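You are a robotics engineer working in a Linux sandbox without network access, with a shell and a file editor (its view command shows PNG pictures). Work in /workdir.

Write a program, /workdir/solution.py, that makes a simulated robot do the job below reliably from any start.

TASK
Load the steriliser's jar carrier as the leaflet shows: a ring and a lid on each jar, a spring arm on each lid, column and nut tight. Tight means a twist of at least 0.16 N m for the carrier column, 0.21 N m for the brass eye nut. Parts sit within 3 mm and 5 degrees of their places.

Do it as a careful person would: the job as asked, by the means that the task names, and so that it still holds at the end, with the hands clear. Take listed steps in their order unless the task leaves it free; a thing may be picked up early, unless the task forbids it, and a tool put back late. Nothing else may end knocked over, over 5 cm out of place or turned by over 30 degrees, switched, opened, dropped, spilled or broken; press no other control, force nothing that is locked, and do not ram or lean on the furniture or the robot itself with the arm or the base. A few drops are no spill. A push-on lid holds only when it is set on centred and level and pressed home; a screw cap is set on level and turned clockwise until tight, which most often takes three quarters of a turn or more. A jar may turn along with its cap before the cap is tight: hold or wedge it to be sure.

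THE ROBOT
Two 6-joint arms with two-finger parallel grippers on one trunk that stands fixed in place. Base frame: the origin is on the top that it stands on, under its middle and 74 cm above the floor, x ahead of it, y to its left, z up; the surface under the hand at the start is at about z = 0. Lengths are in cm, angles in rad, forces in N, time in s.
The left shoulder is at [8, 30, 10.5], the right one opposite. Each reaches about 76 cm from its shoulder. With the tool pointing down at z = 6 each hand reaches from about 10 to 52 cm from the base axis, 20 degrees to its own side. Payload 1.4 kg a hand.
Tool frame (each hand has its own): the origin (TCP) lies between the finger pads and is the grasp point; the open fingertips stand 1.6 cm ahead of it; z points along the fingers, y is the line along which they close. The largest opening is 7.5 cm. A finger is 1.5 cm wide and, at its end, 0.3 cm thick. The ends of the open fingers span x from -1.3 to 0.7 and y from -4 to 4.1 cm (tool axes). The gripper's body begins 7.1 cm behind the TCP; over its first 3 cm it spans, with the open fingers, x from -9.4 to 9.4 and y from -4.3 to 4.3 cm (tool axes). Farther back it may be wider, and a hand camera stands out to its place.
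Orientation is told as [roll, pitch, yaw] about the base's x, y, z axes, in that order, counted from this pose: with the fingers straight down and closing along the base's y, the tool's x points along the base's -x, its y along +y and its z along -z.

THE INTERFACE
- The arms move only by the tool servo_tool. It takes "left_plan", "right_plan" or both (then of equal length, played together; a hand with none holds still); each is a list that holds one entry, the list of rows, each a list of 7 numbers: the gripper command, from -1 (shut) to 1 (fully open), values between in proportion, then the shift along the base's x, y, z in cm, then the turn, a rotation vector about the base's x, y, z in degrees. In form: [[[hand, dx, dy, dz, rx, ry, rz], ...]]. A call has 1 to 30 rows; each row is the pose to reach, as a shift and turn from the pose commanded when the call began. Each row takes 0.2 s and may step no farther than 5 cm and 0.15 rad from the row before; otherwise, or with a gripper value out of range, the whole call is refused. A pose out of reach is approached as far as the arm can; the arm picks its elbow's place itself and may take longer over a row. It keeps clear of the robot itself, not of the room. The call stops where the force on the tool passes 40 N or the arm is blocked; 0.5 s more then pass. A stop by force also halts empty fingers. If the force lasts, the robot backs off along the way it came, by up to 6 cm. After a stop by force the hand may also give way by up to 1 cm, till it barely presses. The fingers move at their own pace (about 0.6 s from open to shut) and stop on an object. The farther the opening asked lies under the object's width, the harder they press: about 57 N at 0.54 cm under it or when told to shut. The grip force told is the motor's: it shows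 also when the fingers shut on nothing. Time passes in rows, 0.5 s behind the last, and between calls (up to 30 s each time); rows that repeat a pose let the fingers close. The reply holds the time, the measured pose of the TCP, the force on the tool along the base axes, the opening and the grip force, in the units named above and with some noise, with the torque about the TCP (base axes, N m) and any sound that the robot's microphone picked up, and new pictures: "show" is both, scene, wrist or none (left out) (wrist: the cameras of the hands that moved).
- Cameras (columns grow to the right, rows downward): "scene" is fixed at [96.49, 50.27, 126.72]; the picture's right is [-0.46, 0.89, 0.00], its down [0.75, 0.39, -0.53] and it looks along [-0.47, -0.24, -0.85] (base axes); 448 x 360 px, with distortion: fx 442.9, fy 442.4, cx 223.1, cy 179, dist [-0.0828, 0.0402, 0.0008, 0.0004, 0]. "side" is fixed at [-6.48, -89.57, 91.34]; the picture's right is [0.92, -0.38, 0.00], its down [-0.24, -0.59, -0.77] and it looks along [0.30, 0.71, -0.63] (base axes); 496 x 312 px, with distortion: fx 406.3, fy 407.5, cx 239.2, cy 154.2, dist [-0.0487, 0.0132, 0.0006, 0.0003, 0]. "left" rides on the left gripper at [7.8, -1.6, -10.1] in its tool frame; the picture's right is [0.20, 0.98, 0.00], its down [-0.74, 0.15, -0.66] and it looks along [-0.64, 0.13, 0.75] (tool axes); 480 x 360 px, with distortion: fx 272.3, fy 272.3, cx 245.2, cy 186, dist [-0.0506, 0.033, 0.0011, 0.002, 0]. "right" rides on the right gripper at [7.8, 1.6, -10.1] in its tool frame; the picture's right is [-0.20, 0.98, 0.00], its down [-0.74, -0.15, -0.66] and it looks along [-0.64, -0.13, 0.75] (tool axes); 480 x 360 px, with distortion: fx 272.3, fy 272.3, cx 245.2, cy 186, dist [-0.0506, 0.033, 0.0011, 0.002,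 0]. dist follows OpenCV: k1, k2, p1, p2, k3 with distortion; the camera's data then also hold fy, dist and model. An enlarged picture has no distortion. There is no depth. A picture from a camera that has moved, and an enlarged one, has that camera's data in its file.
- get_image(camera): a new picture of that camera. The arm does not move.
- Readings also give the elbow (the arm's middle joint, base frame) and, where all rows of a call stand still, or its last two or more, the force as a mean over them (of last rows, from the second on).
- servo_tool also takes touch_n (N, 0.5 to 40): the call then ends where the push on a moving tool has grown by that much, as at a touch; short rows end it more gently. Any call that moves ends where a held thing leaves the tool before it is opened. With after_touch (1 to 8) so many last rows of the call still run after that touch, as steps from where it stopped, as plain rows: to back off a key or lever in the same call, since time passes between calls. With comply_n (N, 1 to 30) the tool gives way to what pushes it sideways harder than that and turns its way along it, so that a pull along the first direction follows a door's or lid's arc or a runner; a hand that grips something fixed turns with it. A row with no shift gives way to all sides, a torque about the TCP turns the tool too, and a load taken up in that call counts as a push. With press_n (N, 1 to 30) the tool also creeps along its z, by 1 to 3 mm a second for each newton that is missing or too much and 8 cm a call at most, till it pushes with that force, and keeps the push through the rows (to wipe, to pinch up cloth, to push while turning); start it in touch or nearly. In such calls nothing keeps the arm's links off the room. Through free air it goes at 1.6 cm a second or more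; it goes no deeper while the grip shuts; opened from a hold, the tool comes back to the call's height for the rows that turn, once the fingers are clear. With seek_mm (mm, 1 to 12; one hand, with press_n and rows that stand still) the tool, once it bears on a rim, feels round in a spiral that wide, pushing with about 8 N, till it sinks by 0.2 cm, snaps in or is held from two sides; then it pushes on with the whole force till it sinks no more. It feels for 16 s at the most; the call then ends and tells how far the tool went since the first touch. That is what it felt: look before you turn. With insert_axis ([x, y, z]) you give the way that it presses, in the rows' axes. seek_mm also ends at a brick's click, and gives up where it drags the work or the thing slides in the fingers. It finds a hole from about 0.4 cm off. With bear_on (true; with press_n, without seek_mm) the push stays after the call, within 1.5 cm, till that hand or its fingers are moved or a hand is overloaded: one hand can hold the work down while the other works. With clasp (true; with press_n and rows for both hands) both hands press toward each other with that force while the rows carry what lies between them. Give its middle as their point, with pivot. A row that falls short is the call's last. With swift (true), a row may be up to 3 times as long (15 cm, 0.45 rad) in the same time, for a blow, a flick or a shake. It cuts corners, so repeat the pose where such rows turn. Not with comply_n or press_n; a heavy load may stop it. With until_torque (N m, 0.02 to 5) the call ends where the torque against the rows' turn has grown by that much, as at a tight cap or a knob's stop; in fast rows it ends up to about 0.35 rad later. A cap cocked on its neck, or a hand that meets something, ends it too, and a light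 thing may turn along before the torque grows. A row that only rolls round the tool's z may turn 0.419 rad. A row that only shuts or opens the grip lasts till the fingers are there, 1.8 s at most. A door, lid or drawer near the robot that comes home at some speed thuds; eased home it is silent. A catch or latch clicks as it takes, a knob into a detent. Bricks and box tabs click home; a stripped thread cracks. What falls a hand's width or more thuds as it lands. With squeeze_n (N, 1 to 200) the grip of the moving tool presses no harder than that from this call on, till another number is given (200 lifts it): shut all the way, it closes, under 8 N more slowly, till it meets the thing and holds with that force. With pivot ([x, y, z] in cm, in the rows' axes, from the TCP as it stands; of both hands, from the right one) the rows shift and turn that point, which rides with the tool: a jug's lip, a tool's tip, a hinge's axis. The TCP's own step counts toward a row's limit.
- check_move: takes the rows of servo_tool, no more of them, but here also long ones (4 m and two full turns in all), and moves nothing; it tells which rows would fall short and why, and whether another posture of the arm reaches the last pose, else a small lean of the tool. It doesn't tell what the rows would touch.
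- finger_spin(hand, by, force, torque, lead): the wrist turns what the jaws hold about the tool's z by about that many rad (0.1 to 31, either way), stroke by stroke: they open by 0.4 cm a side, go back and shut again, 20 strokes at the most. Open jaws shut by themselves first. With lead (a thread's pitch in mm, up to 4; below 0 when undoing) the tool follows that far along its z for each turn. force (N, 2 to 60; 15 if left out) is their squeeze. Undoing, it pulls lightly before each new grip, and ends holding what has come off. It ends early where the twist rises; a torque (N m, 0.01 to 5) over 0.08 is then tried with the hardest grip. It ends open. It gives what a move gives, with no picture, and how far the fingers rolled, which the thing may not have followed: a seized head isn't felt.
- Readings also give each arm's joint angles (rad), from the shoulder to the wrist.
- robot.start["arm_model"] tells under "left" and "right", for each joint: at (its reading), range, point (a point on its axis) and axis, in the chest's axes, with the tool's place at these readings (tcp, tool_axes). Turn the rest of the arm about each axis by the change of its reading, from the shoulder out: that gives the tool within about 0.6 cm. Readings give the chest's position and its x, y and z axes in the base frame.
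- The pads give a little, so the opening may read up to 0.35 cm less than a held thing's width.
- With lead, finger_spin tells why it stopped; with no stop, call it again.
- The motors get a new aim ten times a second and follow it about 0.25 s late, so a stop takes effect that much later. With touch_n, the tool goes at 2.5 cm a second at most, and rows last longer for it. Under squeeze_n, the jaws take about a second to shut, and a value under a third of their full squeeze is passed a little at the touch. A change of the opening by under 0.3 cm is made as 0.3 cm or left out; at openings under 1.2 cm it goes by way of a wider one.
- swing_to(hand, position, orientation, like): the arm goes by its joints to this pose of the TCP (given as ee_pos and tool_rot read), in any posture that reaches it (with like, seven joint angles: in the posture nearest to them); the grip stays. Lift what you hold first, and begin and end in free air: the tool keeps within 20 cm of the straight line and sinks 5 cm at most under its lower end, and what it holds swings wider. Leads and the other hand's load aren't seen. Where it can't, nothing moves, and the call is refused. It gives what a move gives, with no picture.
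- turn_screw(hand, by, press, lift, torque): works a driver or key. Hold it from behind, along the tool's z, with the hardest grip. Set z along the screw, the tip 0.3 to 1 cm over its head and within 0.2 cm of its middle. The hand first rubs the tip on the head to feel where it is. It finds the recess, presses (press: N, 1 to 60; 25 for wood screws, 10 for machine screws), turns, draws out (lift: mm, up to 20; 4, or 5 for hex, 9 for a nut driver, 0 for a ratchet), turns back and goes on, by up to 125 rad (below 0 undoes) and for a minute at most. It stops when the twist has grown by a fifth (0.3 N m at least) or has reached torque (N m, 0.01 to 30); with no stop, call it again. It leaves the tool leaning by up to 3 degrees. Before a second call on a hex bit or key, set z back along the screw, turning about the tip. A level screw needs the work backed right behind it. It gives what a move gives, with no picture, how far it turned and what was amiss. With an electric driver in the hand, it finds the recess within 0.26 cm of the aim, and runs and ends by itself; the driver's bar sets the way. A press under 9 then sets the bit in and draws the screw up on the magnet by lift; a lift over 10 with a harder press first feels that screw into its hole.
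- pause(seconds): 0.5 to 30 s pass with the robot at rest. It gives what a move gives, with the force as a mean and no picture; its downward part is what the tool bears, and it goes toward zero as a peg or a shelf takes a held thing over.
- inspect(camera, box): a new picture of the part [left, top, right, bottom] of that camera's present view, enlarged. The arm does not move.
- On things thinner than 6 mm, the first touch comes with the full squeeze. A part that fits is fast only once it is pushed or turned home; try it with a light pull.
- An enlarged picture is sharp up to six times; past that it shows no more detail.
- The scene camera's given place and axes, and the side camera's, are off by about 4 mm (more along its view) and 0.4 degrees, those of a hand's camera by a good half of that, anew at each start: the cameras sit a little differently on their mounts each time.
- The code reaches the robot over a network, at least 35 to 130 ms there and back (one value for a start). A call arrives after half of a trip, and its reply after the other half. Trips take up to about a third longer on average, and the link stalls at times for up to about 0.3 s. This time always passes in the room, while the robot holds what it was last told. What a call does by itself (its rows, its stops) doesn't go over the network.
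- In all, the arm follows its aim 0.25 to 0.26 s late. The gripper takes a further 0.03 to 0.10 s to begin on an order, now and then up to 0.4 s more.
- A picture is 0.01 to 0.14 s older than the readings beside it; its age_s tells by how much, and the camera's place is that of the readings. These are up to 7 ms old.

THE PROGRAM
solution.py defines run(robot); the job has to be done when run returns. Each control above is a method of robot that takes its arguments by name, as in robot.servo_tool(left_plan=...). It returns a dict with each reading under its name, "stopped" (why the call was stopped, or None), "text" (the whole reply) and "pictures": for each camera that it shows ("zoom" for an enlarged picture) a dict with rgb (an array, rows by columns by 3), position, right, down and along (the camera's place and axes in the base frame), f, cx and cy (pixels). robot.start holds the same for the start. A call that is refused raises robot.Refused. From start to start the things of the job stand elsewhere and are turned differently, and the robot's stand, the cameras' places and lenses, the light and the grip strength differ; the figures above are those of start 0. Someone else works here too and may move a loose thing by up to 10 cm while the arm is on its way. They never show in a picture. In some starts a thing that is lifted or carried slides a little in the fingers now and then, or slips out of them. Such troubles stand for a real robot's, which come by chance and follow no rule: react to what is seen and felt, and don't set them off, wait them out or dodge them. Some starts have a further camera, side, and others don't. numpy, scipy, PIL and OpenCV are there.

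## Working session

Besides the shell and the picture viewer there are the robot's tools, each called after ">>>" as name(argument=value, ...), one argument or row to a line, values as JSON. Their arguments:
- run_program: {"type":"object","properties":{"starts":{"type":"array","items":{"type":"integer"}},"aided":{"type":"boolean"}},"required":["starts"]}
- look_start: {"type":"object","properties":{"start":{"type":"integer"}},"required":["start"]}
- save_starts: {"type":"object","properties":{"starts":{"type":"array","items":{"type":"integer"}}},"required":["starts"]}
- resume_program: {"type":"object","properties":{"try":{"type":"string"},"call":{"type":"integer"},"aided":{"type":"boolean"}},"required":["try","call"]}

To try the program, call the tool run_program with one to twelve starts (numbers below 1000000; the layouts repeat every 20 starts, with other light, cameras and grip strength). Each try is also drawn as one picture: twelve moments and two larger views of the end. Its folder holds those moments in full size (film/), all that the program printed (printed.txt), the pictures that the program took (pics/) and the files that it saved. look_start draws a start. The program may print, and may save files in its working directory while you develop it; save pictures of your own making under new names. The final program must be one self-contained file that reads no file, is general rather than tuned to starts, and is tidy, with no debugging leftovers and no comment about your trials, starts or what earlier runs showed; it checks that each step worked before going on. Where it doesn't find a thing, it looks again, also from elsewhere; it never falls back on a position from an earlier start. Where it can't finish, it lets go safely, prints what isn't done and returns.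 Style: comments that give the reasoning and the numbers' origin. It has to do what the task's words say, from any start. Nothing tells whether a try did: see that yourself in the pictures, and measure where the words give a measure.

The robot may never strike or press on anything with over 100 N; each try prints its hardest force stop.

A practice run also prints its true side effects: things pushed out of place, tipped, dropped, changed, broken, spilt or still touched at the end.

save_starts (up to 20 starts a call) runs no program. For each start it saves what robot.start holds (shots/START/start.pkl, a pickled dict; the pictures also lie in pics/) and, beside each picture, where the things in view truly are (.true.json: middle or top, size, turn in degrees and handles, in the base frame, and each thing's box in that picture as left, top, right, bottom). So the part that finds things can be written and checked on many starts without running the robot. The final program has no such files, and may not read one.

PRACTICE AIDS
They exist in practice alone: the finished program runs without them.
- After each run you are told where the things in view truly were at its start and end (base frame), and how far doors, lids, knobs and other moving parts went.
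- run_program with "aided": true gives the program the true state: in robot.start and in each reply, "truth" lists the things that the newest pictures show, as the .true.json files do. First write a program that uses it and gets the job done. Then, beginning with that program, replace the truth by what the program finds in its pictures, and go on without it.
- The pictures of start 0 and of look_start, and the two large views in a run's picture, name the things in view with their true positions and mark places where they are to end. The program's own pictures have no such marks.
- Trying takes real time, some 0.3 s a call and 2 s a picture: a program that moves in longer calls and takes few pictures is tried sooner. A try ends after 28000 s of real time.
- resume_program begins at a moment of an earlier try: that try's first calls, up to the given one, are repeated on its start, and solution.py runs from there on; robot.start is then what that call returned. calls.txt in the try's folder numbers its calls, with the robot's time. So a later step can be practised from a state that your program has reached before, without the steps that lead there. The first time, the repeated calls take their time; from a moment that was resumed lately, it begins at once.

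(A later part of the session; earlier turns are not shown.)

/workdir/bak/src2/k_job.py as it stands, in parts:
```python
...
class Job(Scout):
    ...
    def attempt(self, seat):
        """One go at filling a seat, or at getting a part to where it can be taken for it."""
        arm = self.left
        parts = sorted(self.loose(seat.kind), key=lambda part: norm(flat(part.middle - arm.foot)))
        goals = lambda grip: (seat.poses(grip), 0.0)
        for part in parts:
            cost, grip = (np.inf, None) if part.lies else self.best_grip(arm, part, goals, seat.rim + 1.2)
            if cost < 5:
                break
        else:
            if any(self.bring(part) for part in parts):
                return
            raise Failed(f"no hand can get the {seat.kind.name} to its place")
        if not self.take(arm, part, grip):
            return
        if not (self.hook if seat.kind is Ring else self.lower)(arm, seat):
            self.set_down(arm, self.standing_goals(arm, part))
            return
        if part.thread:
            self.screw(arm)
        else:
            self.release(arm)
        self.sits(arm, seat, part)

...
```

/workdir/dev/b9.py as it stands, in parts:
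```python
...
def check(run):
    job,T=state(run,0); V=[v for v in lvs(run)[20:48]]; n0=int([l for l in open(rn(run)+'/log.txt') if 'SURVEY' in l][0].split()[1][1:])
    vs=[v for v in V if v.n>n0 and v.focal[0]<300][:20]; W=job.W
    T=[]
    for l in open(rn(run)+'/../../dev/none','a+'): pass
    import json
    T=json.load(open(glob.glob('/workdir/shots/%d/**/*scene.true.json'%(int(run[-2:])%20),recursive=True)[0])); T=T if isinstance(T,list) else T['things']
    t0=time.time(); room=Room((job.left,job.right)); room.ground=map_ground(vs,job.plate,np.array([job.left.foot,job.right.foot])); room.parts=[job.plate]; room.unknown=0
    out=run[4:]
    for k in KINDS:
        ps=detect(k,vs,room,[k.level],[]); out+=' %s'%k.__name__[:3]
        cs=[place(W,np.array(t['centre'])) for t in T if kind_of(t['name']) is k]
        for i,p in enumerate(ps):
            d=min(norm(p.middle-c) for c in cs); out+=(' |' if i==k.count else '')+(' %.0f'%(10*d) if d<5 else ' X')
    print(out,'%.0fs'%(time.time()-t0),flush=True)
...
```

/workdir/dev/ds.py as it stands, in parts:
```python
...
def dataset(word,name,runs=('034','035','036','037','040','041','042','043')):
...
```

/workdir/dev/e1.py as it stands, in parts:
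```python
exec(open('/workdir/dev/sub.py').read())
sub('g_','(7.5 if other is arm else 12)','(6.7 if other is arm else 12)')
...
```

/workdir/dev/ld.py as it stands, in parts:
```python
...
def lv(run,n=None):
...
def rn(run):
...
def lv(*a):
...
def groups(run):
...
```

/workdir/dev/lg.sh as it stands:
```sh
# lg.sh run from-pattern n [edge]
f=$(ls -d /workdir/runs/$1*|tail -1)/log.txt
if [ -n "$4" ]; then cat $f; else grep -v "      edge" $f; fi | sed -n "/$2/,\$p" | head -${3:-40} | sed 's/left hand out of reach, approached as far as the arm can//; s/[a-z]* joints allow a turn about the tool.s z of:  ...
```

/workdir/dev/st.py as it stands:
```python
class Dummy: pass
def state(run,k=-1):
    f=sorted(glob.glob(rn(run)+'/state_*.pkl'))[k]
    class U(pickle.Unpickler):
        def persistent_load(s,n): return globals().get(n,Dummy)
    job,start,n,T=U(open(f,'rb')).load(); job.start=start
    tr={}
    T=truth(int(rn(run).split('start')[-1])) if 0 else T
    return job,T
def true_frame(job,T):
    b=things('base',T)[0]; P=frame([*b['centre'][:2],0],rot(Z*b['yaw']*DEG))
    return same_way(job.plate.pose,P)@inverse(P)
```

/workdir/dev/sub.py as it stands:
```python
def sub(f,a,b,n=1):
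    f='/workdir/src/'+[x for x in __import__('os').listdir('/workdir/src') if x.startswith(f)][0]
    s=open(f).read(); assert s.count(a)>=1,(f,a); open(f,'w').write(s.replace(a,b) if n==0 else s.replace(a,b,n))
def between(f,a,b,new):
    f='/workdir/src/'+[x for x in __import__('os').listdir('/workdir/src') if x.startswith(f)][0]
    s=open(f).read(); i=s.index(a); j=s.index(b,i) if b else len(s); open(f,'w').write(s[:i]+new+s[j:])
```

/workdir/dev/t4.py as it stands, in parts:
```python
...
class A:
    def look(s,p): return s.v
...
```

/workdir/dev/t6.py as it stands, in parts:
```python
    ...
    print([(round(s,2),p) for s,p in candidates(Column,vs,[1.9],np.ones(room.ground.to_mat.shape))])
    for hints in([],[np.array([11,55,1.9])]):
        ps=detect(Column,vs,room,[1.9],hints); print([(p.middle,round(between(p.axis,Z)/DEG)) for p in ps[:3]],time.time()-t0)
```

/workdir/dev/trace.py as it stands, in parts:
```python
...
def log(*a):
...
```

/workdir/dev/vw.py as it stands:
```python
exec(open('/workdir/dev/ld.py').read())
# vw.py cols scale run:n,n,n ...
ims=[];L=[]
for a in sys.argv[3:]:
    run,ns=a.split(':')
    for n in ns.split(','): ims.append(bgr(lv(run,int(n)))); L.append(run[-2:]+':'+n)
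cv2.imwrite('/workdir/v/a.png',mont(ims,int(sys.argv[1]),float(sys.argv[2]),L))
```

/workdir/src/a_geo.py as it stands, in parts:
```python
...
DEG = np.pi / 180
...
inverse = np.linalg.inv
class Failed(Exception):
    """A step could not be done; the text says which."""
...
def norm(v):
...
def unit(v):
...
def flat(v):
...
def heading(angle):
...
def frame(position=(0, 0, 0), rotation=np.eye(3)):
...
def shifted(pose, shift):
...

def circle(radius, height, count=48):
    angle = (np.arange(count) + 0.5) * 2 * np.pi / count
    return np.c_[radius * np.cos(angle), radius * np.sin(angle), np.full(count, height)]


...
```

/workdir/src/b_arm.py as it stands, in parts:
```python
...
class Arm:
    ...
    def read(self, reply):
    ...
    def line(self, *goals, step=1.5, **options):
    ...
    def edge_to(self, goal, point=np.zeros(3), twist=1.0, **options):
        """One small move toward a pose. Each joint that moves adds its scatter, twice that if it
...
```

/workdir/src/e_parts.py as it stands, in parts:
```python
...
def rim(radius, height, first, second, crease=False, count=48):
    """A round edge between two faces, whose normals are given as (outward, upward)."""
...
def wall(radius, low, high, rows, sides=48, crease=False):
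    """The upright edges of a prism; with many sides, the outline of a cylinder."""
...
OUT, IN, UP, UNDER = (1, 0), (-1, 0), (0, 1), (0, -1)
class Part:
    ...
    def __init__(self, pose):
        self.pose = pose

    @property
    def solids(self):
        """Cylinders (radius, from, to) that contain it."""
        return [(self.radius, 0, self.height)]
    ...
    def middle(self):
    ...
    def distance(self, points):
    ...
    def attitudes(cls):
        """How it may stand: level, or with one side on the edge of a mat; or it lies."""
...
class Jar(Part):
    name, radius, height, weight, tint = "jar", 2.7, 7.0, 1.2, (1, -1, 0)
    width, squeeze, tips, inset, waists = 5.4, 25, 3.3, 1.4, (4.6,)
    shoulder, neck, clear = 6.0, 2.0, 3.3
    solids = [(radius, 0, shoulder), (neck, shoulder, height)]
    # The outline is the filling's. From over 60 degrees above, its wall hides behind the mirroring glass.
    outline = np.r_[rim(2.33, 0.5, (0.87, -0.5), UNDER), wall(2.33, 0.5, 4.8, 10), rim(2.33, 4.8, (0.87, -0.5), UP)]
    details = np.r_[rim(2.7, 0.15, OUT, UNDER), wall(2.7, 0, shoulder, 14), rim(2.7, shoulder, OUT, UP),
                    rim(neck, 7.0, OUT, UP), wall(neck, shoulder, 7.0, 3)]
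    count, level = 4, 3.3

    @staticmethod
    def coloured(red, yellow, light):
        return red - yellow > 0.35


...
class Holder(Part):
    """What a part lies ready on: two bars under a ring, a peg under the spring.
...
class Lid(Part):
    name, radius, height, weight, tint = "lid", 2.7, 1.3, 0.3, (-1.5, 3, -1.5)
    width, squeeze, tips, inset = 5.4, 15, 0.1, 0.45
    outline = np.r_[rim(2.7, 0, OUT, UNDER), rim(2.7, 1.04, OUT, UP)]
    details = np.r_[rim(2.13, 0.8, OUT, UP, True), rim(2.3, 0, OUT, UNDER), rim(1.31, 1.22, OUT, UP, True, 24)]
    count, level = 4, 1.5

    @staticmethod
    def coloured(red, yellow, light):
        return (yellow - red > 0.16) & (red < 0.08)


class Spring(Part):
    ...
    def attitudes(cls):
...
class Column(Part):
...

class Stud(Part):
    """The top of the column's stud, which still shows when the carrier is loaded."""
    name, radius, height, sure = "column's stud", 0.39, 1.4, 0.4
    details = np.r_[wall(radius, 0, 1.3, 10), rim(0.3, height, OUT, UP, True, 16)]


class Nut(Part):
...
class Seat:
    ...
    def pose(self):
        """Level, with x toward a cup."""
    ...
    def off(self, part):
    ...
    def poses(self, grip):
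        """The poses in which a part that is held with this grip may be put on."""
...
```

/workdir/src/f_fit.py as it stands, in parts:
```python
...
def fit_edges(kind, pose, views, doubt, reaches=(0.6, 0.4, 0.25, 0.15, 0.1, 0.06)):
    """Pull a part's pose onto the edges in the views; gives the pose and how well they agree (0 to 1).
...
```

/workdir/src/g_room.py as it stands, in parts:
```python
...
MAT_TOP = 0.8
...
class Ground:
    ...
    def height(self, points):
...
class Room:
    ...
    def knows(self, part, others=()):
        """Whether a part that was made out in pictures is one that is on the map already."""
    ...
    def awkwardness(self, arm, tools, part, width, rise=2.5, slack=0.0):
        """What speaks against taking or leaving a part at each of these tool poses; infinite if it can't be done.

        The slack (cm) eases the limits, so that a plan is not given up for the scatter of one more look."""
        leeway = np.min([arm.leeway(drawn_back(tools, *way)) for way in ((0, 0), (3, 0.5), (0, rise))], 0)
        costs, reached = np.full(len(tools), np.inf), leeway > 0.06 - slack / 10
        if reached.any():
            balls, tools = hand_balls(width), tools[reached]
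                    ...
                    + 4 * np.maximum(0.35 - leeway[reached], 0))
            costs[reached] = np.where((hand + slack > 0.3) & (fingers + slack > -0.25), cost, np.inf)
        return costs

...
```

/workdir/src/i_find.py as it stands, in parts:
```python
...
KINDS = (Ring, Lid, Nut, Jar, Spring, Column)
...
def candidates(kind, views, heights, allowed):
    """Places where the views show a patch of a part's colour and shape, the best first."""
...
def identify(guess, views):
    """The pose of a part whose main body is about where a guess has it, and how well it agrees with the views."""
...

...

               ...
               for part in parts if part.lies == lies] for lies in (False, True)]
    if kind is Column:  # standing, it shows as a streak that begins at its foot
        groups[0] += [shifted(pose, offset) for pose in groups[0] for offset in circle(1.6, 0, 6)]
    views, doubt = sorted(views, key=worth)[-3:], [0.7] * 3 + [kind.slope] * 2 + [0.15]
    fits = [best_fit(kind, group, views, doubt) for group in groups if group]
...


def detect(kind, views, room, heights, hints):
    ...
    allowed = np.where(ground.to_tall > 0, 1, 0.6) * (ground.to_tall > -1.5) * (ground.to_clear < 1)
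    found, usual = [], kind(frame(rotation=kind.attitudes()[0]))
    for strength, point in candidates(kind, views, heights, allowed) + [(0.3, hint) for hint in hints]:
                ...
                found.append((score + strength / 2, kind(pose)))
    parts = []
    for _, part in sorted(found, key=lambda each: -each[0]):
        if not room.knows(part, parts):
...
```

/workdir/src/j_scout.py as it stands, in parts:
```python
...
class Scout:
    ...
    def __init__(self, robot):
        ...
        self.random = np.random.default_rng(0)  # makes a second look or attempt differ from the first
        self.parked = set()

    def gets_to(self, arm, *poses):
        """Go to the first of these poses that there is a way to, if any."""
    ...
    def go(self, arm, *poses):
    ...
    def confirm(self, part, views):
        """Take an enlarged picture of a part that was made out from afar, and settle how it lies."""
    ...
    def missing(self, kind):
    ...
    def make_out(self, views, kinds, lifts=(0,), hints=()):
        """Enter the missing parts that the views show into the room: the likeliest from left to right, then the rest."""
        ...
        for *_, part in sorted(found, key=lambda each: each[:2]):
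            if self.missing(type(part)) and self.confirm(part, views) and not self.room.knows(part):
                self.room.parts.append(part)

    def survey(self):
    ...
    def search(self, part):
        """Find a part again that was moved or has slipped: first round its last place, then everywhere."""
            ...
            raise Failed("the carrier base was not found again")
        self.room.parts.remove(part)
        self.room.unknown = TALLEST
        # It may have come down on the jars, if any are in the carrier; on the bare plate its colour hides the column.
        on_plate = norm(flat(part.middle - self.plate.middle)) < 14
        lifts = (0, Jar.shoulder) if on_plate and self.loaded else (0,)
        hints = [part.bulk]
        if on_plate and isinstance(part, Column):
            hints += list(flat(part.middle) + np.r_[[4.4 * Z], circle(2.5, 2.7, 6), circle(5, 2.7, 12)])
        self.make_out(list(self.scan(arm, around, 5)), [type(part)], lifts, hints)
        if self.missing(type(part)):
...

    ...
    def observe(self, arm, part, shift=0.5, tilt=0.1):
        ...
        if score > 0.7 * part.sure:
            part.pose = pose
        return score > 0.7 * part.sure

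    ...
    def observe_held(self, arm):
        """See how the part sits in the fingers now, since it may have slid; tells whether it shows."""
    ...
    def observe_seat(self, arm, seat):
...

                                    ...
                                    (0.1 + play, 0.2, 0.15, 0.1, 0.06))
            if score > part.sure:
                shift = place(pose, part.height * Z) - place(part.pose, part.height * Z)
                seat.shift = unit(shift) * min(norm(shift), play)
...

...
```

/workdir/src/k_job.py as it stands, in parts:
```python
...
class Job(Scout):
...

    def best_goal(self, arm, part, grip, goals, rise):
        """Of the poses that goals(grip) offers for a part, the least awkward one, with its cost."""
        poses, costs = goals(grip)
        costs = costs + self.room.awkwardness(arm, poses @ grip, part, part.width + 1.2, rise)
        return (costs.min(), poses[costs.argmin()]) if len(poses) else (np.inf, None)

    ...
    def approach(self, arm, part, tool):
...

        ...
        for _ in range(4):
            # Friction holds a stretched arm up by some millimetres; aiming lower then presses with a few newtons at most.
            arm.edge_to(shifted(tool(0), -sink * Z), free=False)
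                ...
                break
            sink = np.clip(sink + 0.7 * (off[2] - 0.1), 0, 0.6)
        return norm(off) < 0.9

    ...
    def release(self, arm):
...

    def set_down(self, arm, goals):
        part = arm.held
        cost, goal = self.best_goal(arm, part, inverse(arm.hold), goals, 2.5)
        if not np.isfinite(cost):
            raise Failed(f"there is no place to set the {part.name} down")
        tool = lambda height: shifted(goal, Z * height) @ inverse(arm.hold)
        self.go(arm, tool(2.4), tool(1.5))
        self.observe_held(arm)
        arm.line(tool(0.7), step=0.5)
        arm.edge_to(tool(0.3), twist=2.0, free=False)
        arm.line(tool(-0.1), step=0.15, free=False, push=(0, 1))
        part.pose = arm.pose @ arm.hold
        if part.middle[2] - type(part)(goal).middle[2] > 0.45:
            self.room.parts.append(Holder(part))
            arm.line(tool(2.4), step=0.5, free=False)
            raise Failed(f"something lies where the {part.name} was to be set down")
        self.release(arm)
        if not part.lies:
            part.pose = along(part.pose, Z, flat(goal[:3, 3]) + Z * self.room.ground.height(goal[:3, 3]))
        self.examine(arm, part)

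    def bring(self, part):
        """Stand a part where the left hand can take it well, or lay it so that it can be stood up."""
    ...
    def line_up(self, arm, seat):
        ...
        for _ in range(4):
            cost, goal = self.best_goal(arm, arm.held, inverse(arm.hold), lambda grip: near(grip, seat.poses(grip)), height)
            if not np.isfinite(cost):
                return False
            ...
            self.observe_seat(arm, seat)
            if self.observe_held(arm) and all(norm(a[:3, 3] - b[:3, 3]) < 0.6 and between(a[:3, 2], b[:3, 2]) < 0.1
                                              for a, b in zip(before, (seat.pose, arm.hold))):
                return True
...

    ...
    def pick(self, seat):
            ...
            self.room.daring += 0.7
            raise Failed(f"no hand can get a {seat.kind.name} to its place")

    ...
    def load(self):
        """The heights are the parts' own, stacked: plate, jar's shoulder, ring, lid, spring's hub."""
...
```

```bash
cd /workdir; echo == 77;  bash dev/lg.sh 040_start77 "FILL" 900 | grep -B8 -A4 '!!' | head -50; echo == 76; bash dev/lg.sh 040_start76 "FILL 15" 900 | grep -v "plate\|under" | head -60
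```

```text
== 77
#372 v107 see jar held True .41 moved [.08 -.03 -.01] 1.1deg tilt 1.1 err [.04 .01 -.13] tt 1
#378 v107 lowered True [-.19 .05 -.01] [.8 -.6 -1.3]
#382 v108 plate True [-.01 .11 -.01] .0deg .58
#383 v109 see jar True .52 moved [-.12 .07 -.24] .3deg tilt .3 err [.08 .02 -.2] tt 0
#383 v109 check jar True off [-.11 -.04 -.22] [-.14 -.27 0.]
#383 v109 FILL 3 jar t=804.1
#383 v109 take left jar [15.57 70.17 3.62] lean 0 tool z [-.02 .01 -1.]
#386 v110 see jar False .05 moved [0. 0. 0.] .0deg tilt 1.4 err [4.26 5.55 .12] tt 0
#386 v110 !! take Lost the jar is not where it was
#386 v110 SEARCH jar [15.57 70.17 3.62]
#400 v116 confirm jar True .41 [11.51 65. 3.34] moved .2 tilt .8 err [.21 .38 -.16] tt 0
#400 v116 take left jar [11.51 65. 3.34] lean 0 tool z [-.01 .01 -1.]
#403 v117 see jar True .46 moved [-.07 -.01 .12] .5deg tilt .5 err [.14 .37 -.04] tt 0
--
#653 v179 take left lid [46.24 4.17 1.28] lean 20 tool z [.42 .01 -.91]
#656 v180 see lid True .39 moved [.21 -.12 .2] 5.9deg tilt 1.5 err [0. -.22 -.02] tt 0
#659 v181 see lid True .38 moved [-.01 .04 .04] .4deg tilt 1.4 err [-.01 -.18 .02] tt 0
#664 v181 shut w 5.28 gf 10.0 miss [.01 -.08 .13] F [-1.6 .9 -1.1] [-.6 1.8 -.3] dt 2.7
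#666 v182 see lid held True .36 moved [-.03 .01 .03] .6deg tilt 2.1 err [-.03 -.14 .09] tt 0
#666 v182 took True w 5.28 [.05 .02 .06]
#666 v182 put lid
#669 v183 plate False [0. 0. 0.] .0deg .32
#670 v184 !! observe_seat Lost the carrier base is not where it was
#670 v184 SEARCH carrier base [34.62 25.38 1.04]
#672 v185 put lid
#675 v186 plate False [0. 0. 0.] .0deg .06
#676 v187 !! observe_seat Lost the carrier base is not where it was
#676 v187 SEARCH carrier base [34.36 25.5 .52]
#678 v188 put lid
#681 v189 plate False [0. 0. 0.] .0deg .18
#682 v190 under [.07 -.06 .18] .46 err [-.05 -.12 .03] tt 0
== 76
#812 v223 FILL 15 eye nut t=1541.2
#812 v223 take right eye nut [53.63 -17.95 1.2] lean 135 tool z [.26 -.17 -.95]
#816 v224 see eye nut True .25 moved [.14 -.21 -.04] 1.3deg tilt 116.4 err [.03 -.3 .06] tt 113
#819 v225 see eye nut True .19 moved [-.02 .07 -.09] .5deg tilt 116.1 err [.01 -.23 -.03] tt 113
#825 v225 shut w 2.67 gf 29.7 miss [-.02 0. -.31] F [-.1 -.1 .4] [-6.5 -2.1 -.7] dt 2.1
#827 v226 see eye nut held False .04 moved [0. 0. 0.] .0deg tilt 116.3 err [-.01 -.26 -.07] tt 113
#827 v226 took True w 2.67 [-.12 0. -.28]
#827 v226 set down eye nut
#830 v227 see eye nut held False .10 moved [0. 0. 0.] .0deg tilt 91.3 err [-.16 -.07 -.03] tt 87
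#837 v228 see eye nut True .17 moved [.13 .09 -.21] 1.7deg tilt 88.6 err [-.01 -.12 -.18] tt 90
#837 v228 take left eye nut [17.23 -1.86 1.22] lean 45 tool z [-.06 -.69 -.72]
#843 v229 see eye nut True .30 moved [-.08 .2 .25] .9deg tilt 87.9 err [-.09 .09 .07] tt 90
#846 v230 see eye nut True .33 moved [-.08 -.55 -.02] 11.9deg tilt 86.7 err [-.18 -.47 .04] tt 90
#849 v230 shut w 2.67 gf 30.3 miss [.04 .1 -.06] F [.4 0. -.9] [-.4 .1 .3] dt 2.0
#851 v231 see eye nut held True .29 moved [-.02 -.08 -.02] 7.1deg tilt 79.7 err [-.08 -.44 .16] tt 90
#851 v231 took True w 2.67 [.03 0. .26]
#851 v231 set down eye nut
#854 v232 see eye nut held True .31 moved [-.06 .08 .01] .4deg tilt 12.0 err [.13 .09 -.24] tt 23
#861 v233 see eye nut True .34 moved [-.08 .74 .06] 6.5deg tilt 6.5 err [.17 -.01 .06] tt 0
#861 v233 take left eye nut [43.92 34.74 2.26] lean 0 tool z [-.01 .11 -.99]
#864 v234 see eye nut True .41 moved [.11 -.22 .23] 5.9deg tilt 1.7 err [.28 -.23 .29] tt 0
#868 v235 see eye nut True .42 moved [.05 -.09 .01] .6deg tilt 1.5 err [.33 -.32 .3] tt 0
#872 v235 shut w 2.67 gf 29.6 miss [.06 -.01 -.05] F [-.2 .1 -.4] [-.8 -.3 -.4] dt 2.1
#874 v236 see eye nut held True .46 moved [.06 -.02 .03] 1.0deg tilt .3 err [.34 -.33 .43] tt 0
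#874 v236 took True w 2.67 [-0. -.02 -.08]
#874 v236 put eye nut
#879 v239 see eye nut held True .43 moved [-.04 .02 .02] .3deg tilt .3 err [-.03 -.33 .34] tt 1
#891 v242 see eye nut held True .44 moved [-.03 -.05 -.02] .2deg tilt .4 err [-.05 -.35 .34] tt 1
#903 v245 see eye nut held True .44 moved [0. -0. .03] .2deg tilt .2 err [0. -.46 .36] tt 0
#915 v248 see eye nut held True .45 moved [.04 -.02 .03] .2deg tilt .4 err [-.07 -.4 .39] tt 0
#927 v251 see eye nut held True .44 moved [-.05 -.01 -.01] .2deg tilt .3 err [-.03 -.44 .39] tt 0
#939 v254 see eye nut held True .45 moved [.01 -.01 .04] .2deg tilt .2 err [-.05 -.42 .39] tt 1
#951 v257 see eye nut held True .45 moved [-.03 -0. .01] .1deg tilt .1 err [-.04 -.51 .42] tt 1
#963 v260 see eye nut held True .44 moved [.02 -.03 .02] .1deg tilt .3 err [-.03 -.49 .47] tt 0
#975 v263 see eye nut held True .46 moved [-.01 -.04 -.01] .2deg tilt .1 err [-.01 -.47 .39] tt 0
#987 v266 see eye nut held True .45 moved [-.01 -.09 -.08] .7deg tilt .5 err [-.14 -.63 .57] tt 1
#994 v266 lowered False [.42 -.21 2.82] [-.5 0. -.9]
#994 v266 set down eye nut
#996 v267 see eye nut held True .45 moved [-.02 .02 0.] .6deg tilt .6 err [.24 -.66 .64] tt 1
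#1000 v267 !! set_down Failed something lies where the eye nut was to be set down
#1000 v267 set down eye nut
#1002 v268 see eye nut held True .41 moved [-.06 .04 -.06] .3deg tilt .3 err [-.39 .17 .52] tt 1
#1009 v269 see eye nut True .39 moved [.26 -.12 .27] 1.8deg tilt 1.8 err [0. .03 .27] tt 0
#1009 v269 take left eye nut [36.76 36.88 2.47] lean 10 tool z [.2 -.05 -.98]
#1012 v270 see eye nut True .44 moved [-.14 .12 .06] 1.5deg tilt .7 err [-.14 .15 .32] tt 0
#1014 v271 see eye nut True .45 moved [-.06 -.09 -.04] .7deg tilt 1.3 err [-.19 .06 .28] tt 0
#1017 v271 shut w 2.67 gf 28.3 miss [-.08 .01 .02] F [-.3 .5 -.2] [0. -.1 .4] dt 2.1
#1019 v272 see eye nut held True .42 moved [-.04 -.02 -.01] .7deg tilt 1.7 err [-.29 .1 .32] tt 0
#1019 v272 took True w 2.67 [-.1 -.01 .05]
#1019 v272 put eye nut
#1024 v275 see eye nut held True .49 moved [-.07 .01 .04] 1.6deg tilt 1.7 err [-.43 0. .35] tt 2
#1036 v278 see eye nut held True .47 moved [.01 0. .04] 1.4deg tilt 1.9 err [-.54 -.03 .4] tt 0
#1048 v281 see eye nut held True .47 moved [-.06 .01 -.02] 1.1deg tilt 1.2 err [-.52 -.03 .36] tt 2
#1060 v284 see eye nut held True .47 moved [.01 -.02 .04] .8deg tilt .5 err [-.55 -0. .42] tt 1
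#1072 v287 see eye nut held True .46 moved [-.02 .02 .01] .5deg tilt .6 err [-.5 -0. .41] tt 2
#1084 v290 see eye nut held True .47 moved [-.01 -.01 .03] 1.3deg tilt 1.3 err [-.54 -0. .42] tt 1
#1096 v293 see eye nut held True .47 moved [-.02 .03 .02] .9deg tilt .9 err [-.59 .07 .46] tt 2
#1108 v296 see eye nut held True .47 moved [-0. -.02 0.] .6deg tilt .6 err [-.58 .07 .48] tt 2
#1120 v299 see eye nut held True .49 moved [-.01 .01 .01] 1.2deg tilt 1.3 err [-.63 .03 .42] tt 1
#1132 v302 see eye nut held True .46 moved [-.01 0. -.01] .9deg tilt .7 err [-.54 .03 .49] tt 2
```

```bash
cd /workdir; cat > /tmp/e.py <<'E'
exec(open('/workdir/dev/sub.py').read())
sub('e_','''rim(2.7, 0.15, OUT, UNDER), wall(2.7, 0, shoulder, 14), rim(2.7, shoulder, OUT, UP),
                    rim(neck, 7.0, OUT, UP), wall(neck, shoulder, 7.0, 3)]''','''rim(2.7, 0.23, OUT, UNDER), wall(2.7, 0, shoulder, 14), rim(2.7, 6.08, OUT, UP),
                    rim(2.04, 6.97, OUT, UP), wall(2.04, shoulder, 7.0, 3)]''')
sub('e_','rim(2.7, 1.04, OUT, UP)]','rim(2.7, 1.08, OUT, UP)]')
sub('e_','rim(2.3, 0, OUT, UNDER)','rim(2.27, 0, OUT, UNDER)')
E
python3 /tmp/e.py; cat > dev/t12.py <<'E'
exec(open('/workdir/dev/ds.py').read())
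D=dataset('eye nut','nut'); G=pickle.load(open('/workdir/dev/nutG.pkl','rb')); out={}
for v in D:
    if v.t[0].get('tilt',0)<8 and v.held and v.c[0][2]>9:
        p=G[v.name][0]
        for i in range(5): p,s=fit_edges(Nut,p,[v],[.2]*3+[.07]*3)
        v.slopes={}; sight=unit(v.c[0]-v.pose[:3,3]); e=Nut(p).middle-v.c[0]; f=p[:3,3]-(v.c[0]-2.2*G[v.name][0][:3,2])
        out.setdefault(v.name[:6],[]).append([e@sight,norm(e-sight*(e@sight)),norm(flat(f)),s,between(p[:3,2],G[v.name][0][:3,2])/DEG])
for k,x in out.items(): x=np.array(x); print(k,len(x),x.mean(0),x.std(0)[:1])
E
python3 dev/t12.py
```

```text
035:38 2 [0.19 0.07 0.16 0.59 0.57] [0.03]
035:39 2 [0.07 0.05 0.1  0.56 0.76] [0.01]
035:44 1 [0.04 0.07 0.05 0.54 0.83] [0.]
037:41 1 [0.05 0.05 0.03 0.65 0.56] [0.]
037:45 1 [-0.02  0.04  0.03  0.62  0.46] [0.]
037:49 1 [0.1  0.02 0.12 0.53 1.51] [0.]
037:51 1 [0.1  0.1  0.16 0.48 1.03] [0.]
037:60 1 [-0.01  0.12  0.09  0.66  1.84] [0.]
037:62 2 [0.18 0.05 0.12 0.62 1.48] [0.03]
037:63 2 [0.08 0.04 0.06 0.64 0.72] [0.01]
040:67 1 [-0.07  0.07  0.08  0.59  0.44] [0.]
040:72 1 [-0.06  0.06  0.1   0.53  2.69] [0.]
040:74 3 [0.1  0.05 0.08 0.65 1.19] [0.05]
040:75 11 [0.08 0.07 0.11 0.62 0.98] [0.03]
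040:76 20 [-0.    0.08  0.1   0.6   0.9 ] [0.06]
040:77 4 [0.04 0.06 0.07 0.58 0.66] [0.04]
040:83 1 [0.04 0.06 0.07 0.62 0.21] [0.]
```

```bash
cd /workdir; bash dev/lg.sh 040_start73 "FILL 1[0-3]" 400 e | grep -B12 -m1 'no place'; bash dev/lg.sh 040_start75 "#644 v167 *put lid" 28;  bash dev/lg.sh 040_start77 "#678 v188 *put lid" 12; python3 dev/vw.py 4 0.8 040_start75:168,169,170,171 040_start77:183,184,186,187
```

```text
#751 v206 FILL 13 lid t=1389.9
#751 v206 take right lid [49.95 -21.13 1.17] lean 20 tool z [.14 .01 -.99]
#756 v207 see lid True .38 moved [.06 -.02 .12] .6deg tilt 11.4 err [.09 -.33 .09] tt 12
#758 v208 see lid True .39 moved [-.06 .19 -.01] .2deg tilt 11.3 err [.04 -.14 .08] tt 12
#760 v208 edge [-.6 -.9 -3.8] z 2.15 [-3.7 -.8 -.7]
#761 v208 edge [-.3 -1.1 -3.6] z 2.17 [-4.1 -.1 -1.7]
#762 v208 edge [-.2 -.4 -3.5] z 2.18 [-1. 0. .1]
#763 v208 edge [0. -.1 -3.2] z 2.21 [-1.5 -.9 -1.]
#764 v208 shut w 5.34 gf 12.6 miss [0. .02 -.32] F [-1.5 -.9 -1.] [-2.6 -.8 0.] dt 3.0
#766 v209 see lid held True .39 moved [.05 .06 .04] .5deg tilt 11.2 err [.09 -.22 .09] tt 13
#766 v209 took True w 5.34 [-.13 .06 -.35]
#766 v209 set down lid
#766 v209 !! set_down Failed there is no place to set the lid down
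#644 v167 put lid
#647 v168 plate False [0. 0. 0.] .0deg .33
#648 v169 !! observe_seat Lost the carrier base is not where it was
#648 v169 SEARCH carrier base [20.76 12.41 1.]
#650 v170 put lid
#653 v171 plate False [0. 0. 0.] .0deg .31
#654 v172 under [.14 -.15 .02] .53 err [.05 .04 -.1] tt 0
#655 v173 see lid held True .25 moved [-.17 -.28 -.09] 25.1deg tilt 26.7 err [.08 -.02 -.1] tt 48
#658 v174 plate True [.04 -.05 .05] -.0deg .66
#659 v175 under [0. 0. 0.] .18 err [-.06 .16 -.06] tt 0
#660 v176 see lid held True .48 moved [.01 .03 -.07] 26.8deg tilt 26.8 err [.08 .02 -.08] tt 27
#664 v177 plate True [-.08 -.13 .03] -.3deg .76
#665 v178 under [.05 -.09 -.01] .50 err [-.11 -.02 -.02] tt 0
#666 v179 see lid held True .45 moved [.09 .06 -.01] .6deg tilt .8 err [-.02 -.06 -.02] tt 1
#672 v179 lowered True [-.12 .04 -.05] [.2 -.6 -.5]
#676 v180 plate True [-.03 .08 -0.] .2deg .75
#677 v181 see lid True .57 moved [-.09 .03 -.04] .6deg tilt .6 err [-.02 -.03 -.06] tt 0
#677 v181 check lid True off [-.08 -.02 -.03] [-.44 .46 0.]
#677 v181 FILL 12 lid t=1237.9
#677 v181 take left lid [44.07 -14.23 1.48] lean 30 tool z [.35 -.36 -.87]
#680 v182 see lid True .37 moved [-.08 -.11 .17] 1.5deg tilt 1.5 err [.05 -.15 .15] tt 0
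#682 v183 see lid True .35 moved [-.02 .03 -.01] .4deg tilt 2.0 err [.03 -.12 .14] tt 0
#688 v183 shut w 5.3 gf 9.8 miss [-.04 -.02 -.14] F [-3.8 4.5 -1.3] [1.6 -1.2 1.3] dt 2.6
#690 v184 see lid held True .38 moved [.05 -0. .02] .7deg tilt 3.0 err [.02 -.15 .21] tt 0
#690 v184 took True w 5.3 [-.14 .04 -.11]
#690 v184 put lid
#693 v185 plate False [0. 0. 0.] .0deg .30
#694 v186 under [.21 .12 -.01] .56 err [.02 .13 -.06] tt 0
#678 v188 put lid
#681 v189 plate False [0. 0. 0.] .0deg .18
#682 v190 under [.07 -.06 .18] .46 err [-.05 -.12 .03] tt 0
#683 v191 see lid held True .39 moved [-.01 .09 -.02] .3deg tilt .5 err [-.01 -.2 -.06] tt 2
#689 v191 lowered True [-.14 .08 -.04] [-.9 -.1 .7]
#693 v192 plate True [.03 -.14 .13] -.1deg .59
#694 v193 see lid True .36 moved [-.05 -.12 -.17] 3.4deg tilt 3.4 err [.15 -.38 -.13] tt 0
#694 v193 check lid True off [-.05 .02 -.32] [2.23 2.6 -0.]
#694 v193 FILL 12 lid t=1324.9
#694 v193 take left lid [41.59 -6.83 1.23] lean 20 tool z [.34 -.08 -.94]
#697 v194 see lid True .36 moved [.14 -.22 .37] 1.1deg tilt 1.0 err [-.1 -.14 .09] tt 0
#699 v195 see lid True .35 moved [-.09 -.14 -.01] .6deg tilt 1.6 err [-.19 -.28 .09] tt 0
```

View /workdir/v/a.png

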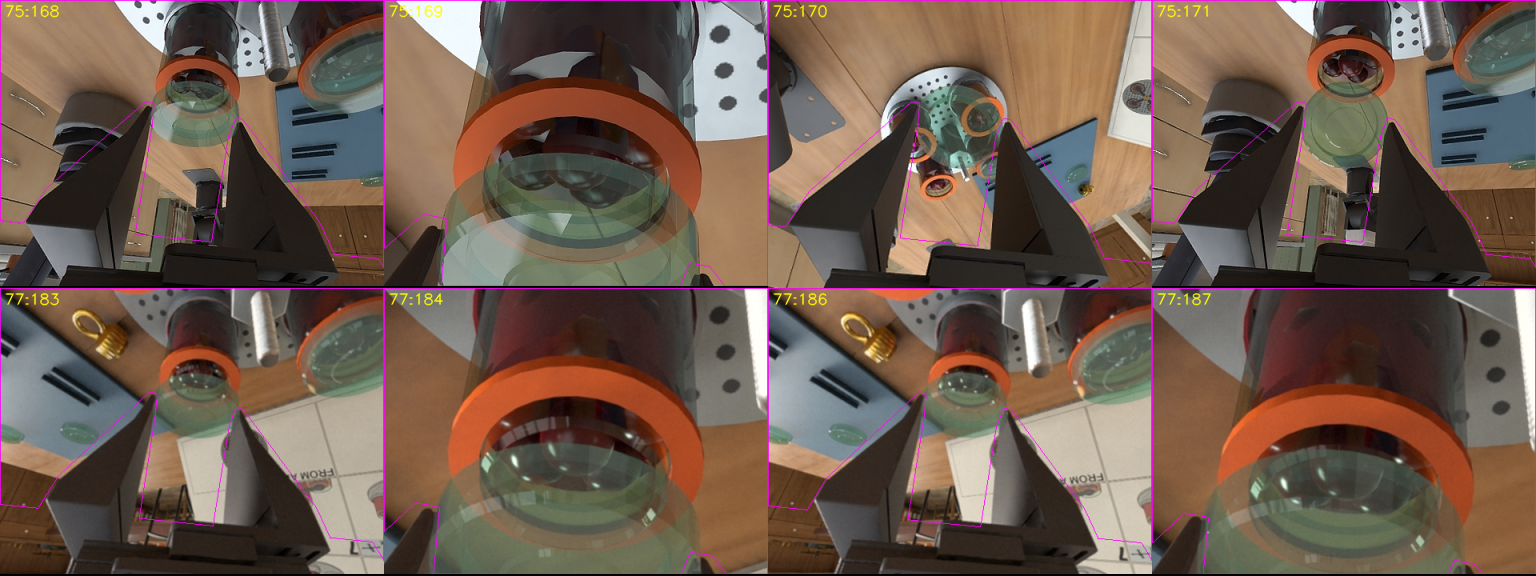

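```bash
cd /workdir; cat > /tmp/e.py <<'E'
exec(open('/workdir/dev/sub.py').read())
# standing column
sub('e_','''class Stud(Part):''','''class ColumnTop(Part):
    """All that shows grey of a standing column: its sides mirror the table."""
    radius, coloured = Column.radius, Column.coloured


class Stud(Part):''')
sub('i_','''    if kind is Column:  # standing, it shows as a streak that begins at its foot
        groups[0] += [shifted(pose, offset) for pose in groups[0] for offset in circle(1.6, 0, 6)]
''','')
between('i_','    found, usual = [], kind','    parts = []\n','''    patches = candidates(kind, views, heights, allowed)
    if kind is Column:
        rise = Column.body - Column.radius
        patches += [(strength, point - rise * Z) for strength, point in candidates(ColumnTop, views, heights + rise, allowed)]
    found, usual = [], kind(frame(rotation=kind.attitudes()[0]))
    guesses = [(strength, kind(shifted(usual.pose, point - usual.bulk))) for strength, point in patches]
    for strength, guess in guesses + [(0.5, hint) for hint in hints]:
        if all(part.distance(guess.bulk) > 0.3 or not isinstance(part, kind) for part in room.parts):
            pose, score = identify(guess, views)
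            if score > 0.6 * kind.sure:
                found.append((score + strength / 2, kind(pose)))
''')
between('j_','        hints = [part.bulk]','        self.make_out(list(','''        offsets = np.r_[[0 * X], circle(2.5, 0, 6), circle(5, 0, 12)][:None if on_plate and isinstance(part, Column) else 1]
        hints = [part] + [type(part)(shifted(part.pose, offset + Z * (MAT_TOP - part.bottom))) for offset in offsets]
''')
sub('j_','''        self.room.parts.remove(part)
''','''        self.room.parts.remove(part)
        self.phantoms += [] if part.proven else [part]
''')
sub('j_','''        self.parked = set()
''','''        self.parked = set()
        self.phantoms = []  # parts that were made out from afar but did not show from near by
''')
sub('j_','''            if self.missing(type(part)) and self.confirm(part, views) and not self.room.knows(part):
                self.room.parts.append(part)
''','''            kind = type(part)
            # Once, a part may have been moved meanwhile; twice at one place, something only looks like it.
            if (self.missing(kind) and self.confirm(part, views) and not self.room.knows(part)
                    and sum(isinstance(other, kind) and norm(other.bulk - part.bulk) < 5 for other in self.phantoms) < 2):
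                self.room.parts.append(part)
''')
sub('j_','''            part.pose = pose
        return score > 0.7''','''            part.pose, part.proven = pose, True
        return score > 0.7''')
sub('e_','''        self.pose = pose

    @property
    def solids''','''        self.pose = pose
        self.proven = False  # whether it has been seen from near by

    @property
    def solids''')
sub('j_','''            if score > part.sure:
                shift''','''            if score > min(part.sure, 0.3):  # the held part covers half of it
                shift''')
# setting down
sub('g_','''        The slack (cm) eases the limits, so that a plan is not given up for the scatter of one more look."""''','''        The slack (cm) eases the limits at a high cost, so that a plan is not given up for the scatter of one more look."""''')
sub('g_','leeway > 0.06 - slack / 10','leeway > 0.06 - min(slack / 10, 0.025)')
sub('g_','''            costs[reached] = np.where((hand + slack > 0.3) & (fingers + slack > -0.25), cost, np.inf)''','''            lack = np.max([0.3 - hand, -0.25 - fingers, 0 * hand], 0)
            costs[reached] = np.where(lack <= slack, cost + 10 * lack, np.inf)''')
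sub('k_','def best_goal(self, arm, part, grip, goals, rise):','def best_goal(self, arm, part, grip, goals, rise, slack=0.0):')
sub('k_','part.width + 1.2, rise)','part.width + 1.2, rise, slack)')
sub('k_','''            # Friction holds a stretched arm up by some millimetres; aiming lower then presses with a few newtons at most.''','''            # Friction leaves a stretched arm some millimetres high or low; aiming lower presses with a few newtons at most.''')
sub('k_','np.clip(sink + 0.7 * (off[2] - 0.1), 0, 0.6)','np.clip(sink + 0.7 * (off[2] - np.clip(off[2], -0.05, 0.1)), -0.5, 0.6)')
between('k_','    def set_down(','        self.release(arm)\n        if not part.lies','''    def set_down(self, arm, goals):
        part = arm.held
        tool = lambda height: shifted(goal, Z * height) @ inverse(arm.hold)
        for _ in range(3):
            # The part never sits in the fingers just as planned, which may cost the last of the room.
            hold, (cost, goal) = arm.hold, self.best_goal(arm, part, inverse(arm.hold), goals, 2.5, slack=1.2)
            if not np.isfinite(cost):
                raise Failed(f"there is no place to set the {part.name} down")
            self.go(arm, tool(2.4), tool(1.5))
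            self.observe_held(arm)
            if alike(hold, arm.hold):
                break
        arm.line(tool(0.7), step=0.5)
        arm.edge_to(tool(0.3), twist=2.0, free=False)
        arm.line(tool(-0.1), step=0.15, free=False, push=(0, 1))
        part.pose = arm.pose @ arm.hold
        # The mats' pegs and bars are a centimetre high.
        if self.room.ground.height(part.middle) and part.middle[2] - type(part)(goal).middle[2] > 0.7:
            self.room.parts.append(Holder(part))
            arm.line(tool(2.4), step=0.5, free=False)
            raise Failed(f"something lies where the {part.name} was to be set down")
''')
sub('k_','''            if self.observe_held(arm) and all(norm(a[:3, 3] - b[:3, 3]) < 0.6 and between(a[:3, 2], b[:3, 2]) < 0.1
                                              for a, b in zip(before, (seat.pose, arm.hold))):''','''            if self.observe_held(arm) and all(map(alike, before, (seat.pose, arm.hold))):''')
sub('k_','lambda grip: near(grip, seat.poses(grip)), height)','lambda grip: near(grip, seat.poses(grip)),\n                                        height, slack=0.2)')
sub('a_','''def circle(''','''def alike(a, b):
    """Whether two poses of a part differ by no more than two looks at it may."""
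    return norm(a[:3, 3] - b[:3, 3]) < 0.6 and between(a[:3, 2], b[:3, 2]) < 0.1


def circle(''')
sub('k_','no hand can get a {seat.kind.name} to its place','no hand can get the {seat.kind.name} to its place')
E
python3 /tmp/e.py; sed -i 's/np.array(\[11,55,1.9\])/Column(frame([11,55,0]))/; s/\[1.9\],hints/np.array([1.9]),hints/' dev/t6.py; sed -i 's/room,\[k.level\],\[\]/room,np.array([k.level]),[]/' dev/b9.py
cat > dev/b10.py <<'E'
exec(open('/workdir/dev/ld.py').read()); exec(open('/workdir/dev/st.py').read())
import re
KN={k.name:k for k in KINDS}; out=[]
def check(run):
    V={v.n:v for v in [lv(run,n) for n in range(21,62)]}; L=open(rn(run)+'/log.txt').read().split('FILL 1 ')[0].split('\n'); n0=int([l for l in L if 'SURVEY' in l][0].split()[1][1:])
    vs=[v for v in V.values() if v.n>n0 and v.focal[0]<300][:20]; rng=np.random.default_rng(0)
    for l in L:
        m=re.search(r'v(\d+) +confirm ([a-z ]+?) (True|False) [\d.]+ \[([^\]]*)\].*err \[([^\]]*)\] true tilt (\d+)',l)
        if not m or int(m.group(1)) not in V: continue
        k=KN[m.group(2)]; v=V[int(m.group(1))]; c=np.array(m.group(4).split(),float); e=np.array(m.group(5).split(),float)
        if k not in(Column,Nut) or norm(e)>2: continue
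        usual=k(frame(rotation=k.attitudes()[0]))
        for true in (1,1,0):
            p=c+(flat(rng.normal(size=3))*.6 if true else heading(rng.uniform(0,7))*rng.uniform(3,4.5))
            pose,s0=identify(k(shifted(usual.pose,flat(p)+Z*k.level-usual.bulk)),vs)
            pose,s=identify(k(pose),vs+[v]); pose,s2=fit_edges(k,pose,[v],[.3]*3+[.05]*3)
            out.append((k.name,true,s0,s,s2,norm(k(pose).middle-c+e),abs(between(pose[:3,2],Z)/DEG-int(m[6])),run[-2:]))
for run in sys.argv[1:]: check(run)
for k in('column','eye nut'):
    for good in (1,0):
        r=np.array([x[2:7] for x in out if x[0]==k and (x[5]<1.3)==good])
        if len(r): print(k,good,len(r),*[np.percentile(r[:,i],[0,10,50,90,100]) for i in range(5)])
print([(x[0],x[7],np.round(x[2:7],2)) for x in out if x[1] and (x[5]>.8 or x[6]>7)])
E
ulimit -v 1900000; (timeout 500 python3 dev/t6.py > /tmp/o1 2>&1 & timeout 560 python3 dev/b10.py $(cd runs; ls -d 040* 037*) > /tmp/o2 2>&1; wait); cat /tmp/o1 /tmp/o2 | sed 's/np.float[0-9]*//g; s/array//g'
```

```text
[((0.69), ([-10. ,  75. ,   1.9])), ((0.68), ([30. , 67. ,  1.9])), ((0.67), ([ 6.5, 38. ,  1.9])), ((0.64), ([24. , 74. ,  1.9])), ((0.63), ([27.5, 20.5,  1.9])), ((0.61), ([38. , 73.5,  1.9])), ((0.56), ([26.5, 83. ,  1.9])), ((0.55), ([30.5, 18.5,  1.9]))]
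[(([ 9.17, 54.42,  5.23]), 0), (([29.81, 18.45,  1.95]), 88), (([-11.6 ,  74.71,   2.34]), 91)] 10.599255084991455
[(([ 9.17, 54.42,  5.23]), 0), (([29.81, 18.45,  1.95]), 88), (([-11.6 ,  74.71,   2.34]), 91)] 23.536582946777344
[((0.82), ([ 0.5, -3.5,  1.9])), ((0.75), ([ -6.5, -11.5,   1.9])), ((0.75), ([-4. ,  2.5,  1.9])), ((0.7), ([ 6. , 20. ,  1.9])), ((0.69), ([ 4.5, 38. ,  1.9])), ((0.65), ([-7. , 29.5,  1.9])), ((0.63), ([23.5, 73.5,  1.9])), ((0.62), ([29.5, 67. ,  1.9]))]
[(([ 9.22, 54.56,  5.01]), 0), (([ 55.54, -52.94,   2.47]), 100), (([-4.92, 13.1 ,  2.84]), 104)] 14.63766884803772
[(([ 9.22, 54.56,  5.01]), 0), (([ 55.54, -52.94,   2.47]), 100), (([-4.92, 13.1 ,  2.84]), 104)] 29.80120611190796
column 1 48 [0.26 0.48 0.66 0.74 0.76] [0.36 0.53 0.66 0.74 0.74] [0.2  0.64 0.7  0.74 0.8 ] [0.09 0.13 0.24 0.39 1.13] [0.   0.11 0.63 1.62 7.27]
column 0 15 [0.21 0.26 0.3  0.4  0.42] [0.18 0.2  0.24 0.32 0.33] [0.07 0.09 0.14 0.25 0.31] [1.7  2.56 2.98 5.05 6.46] [ 0.53  0.88  7.54 15.   19.38]
eye nut 1 36 [0.36 0.42 0.53 0.66 0.71] [0.35 0.46 0.57 0.69 0.7 ] [0.21 0.49 0.6  0.67 0.67] [0.06 0.09 0.24 0.55 1.09] [ 0.05  0.14  0.6   1.68 25.85]
eye nut 0 30 [0.12 0.16 0.26 0.54 0.61] [0.11 0.16 0.28 0.45 0.52] [0.07 0.11 0.22 0.32 0.55] [1.38 1.68 2.49 3.64 4.06] [ 0.15  0.33 22.42 25.39 26.18]
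[('eye nut', '45', ([0.3 , 0.28, 0.22, 2.34, 1.35])), ('eye nut', '47', ([ 0.51,  0.39,  0.21,  1.09, 25.85])), ('eye nut', '47', ([ 0.49,  0.39,  0.32,  1.49, 22.27])), ('eye nut', '49', ([ 0.38,  0.41,  0.23,  2.45, 24.85])), ('eye nut', '62', ([ 0.53,  0.44,  0.28,  2.33, 26.05])), ('eye nut', '66', ([ 0.37,  0.34,  0.27,  2.09, 24.52])), ('eye nut', '67', ([ 0.57,  0.48,  0.3 ,  1.38, 23.94])), ('eye nut', '82', ([ 0.61,  0.51,  0.28,  2.29, 24.71])), ('eye nut', '82', ([ 0.59,  0.52,  0.38,  2.29, 24.42]))]
```

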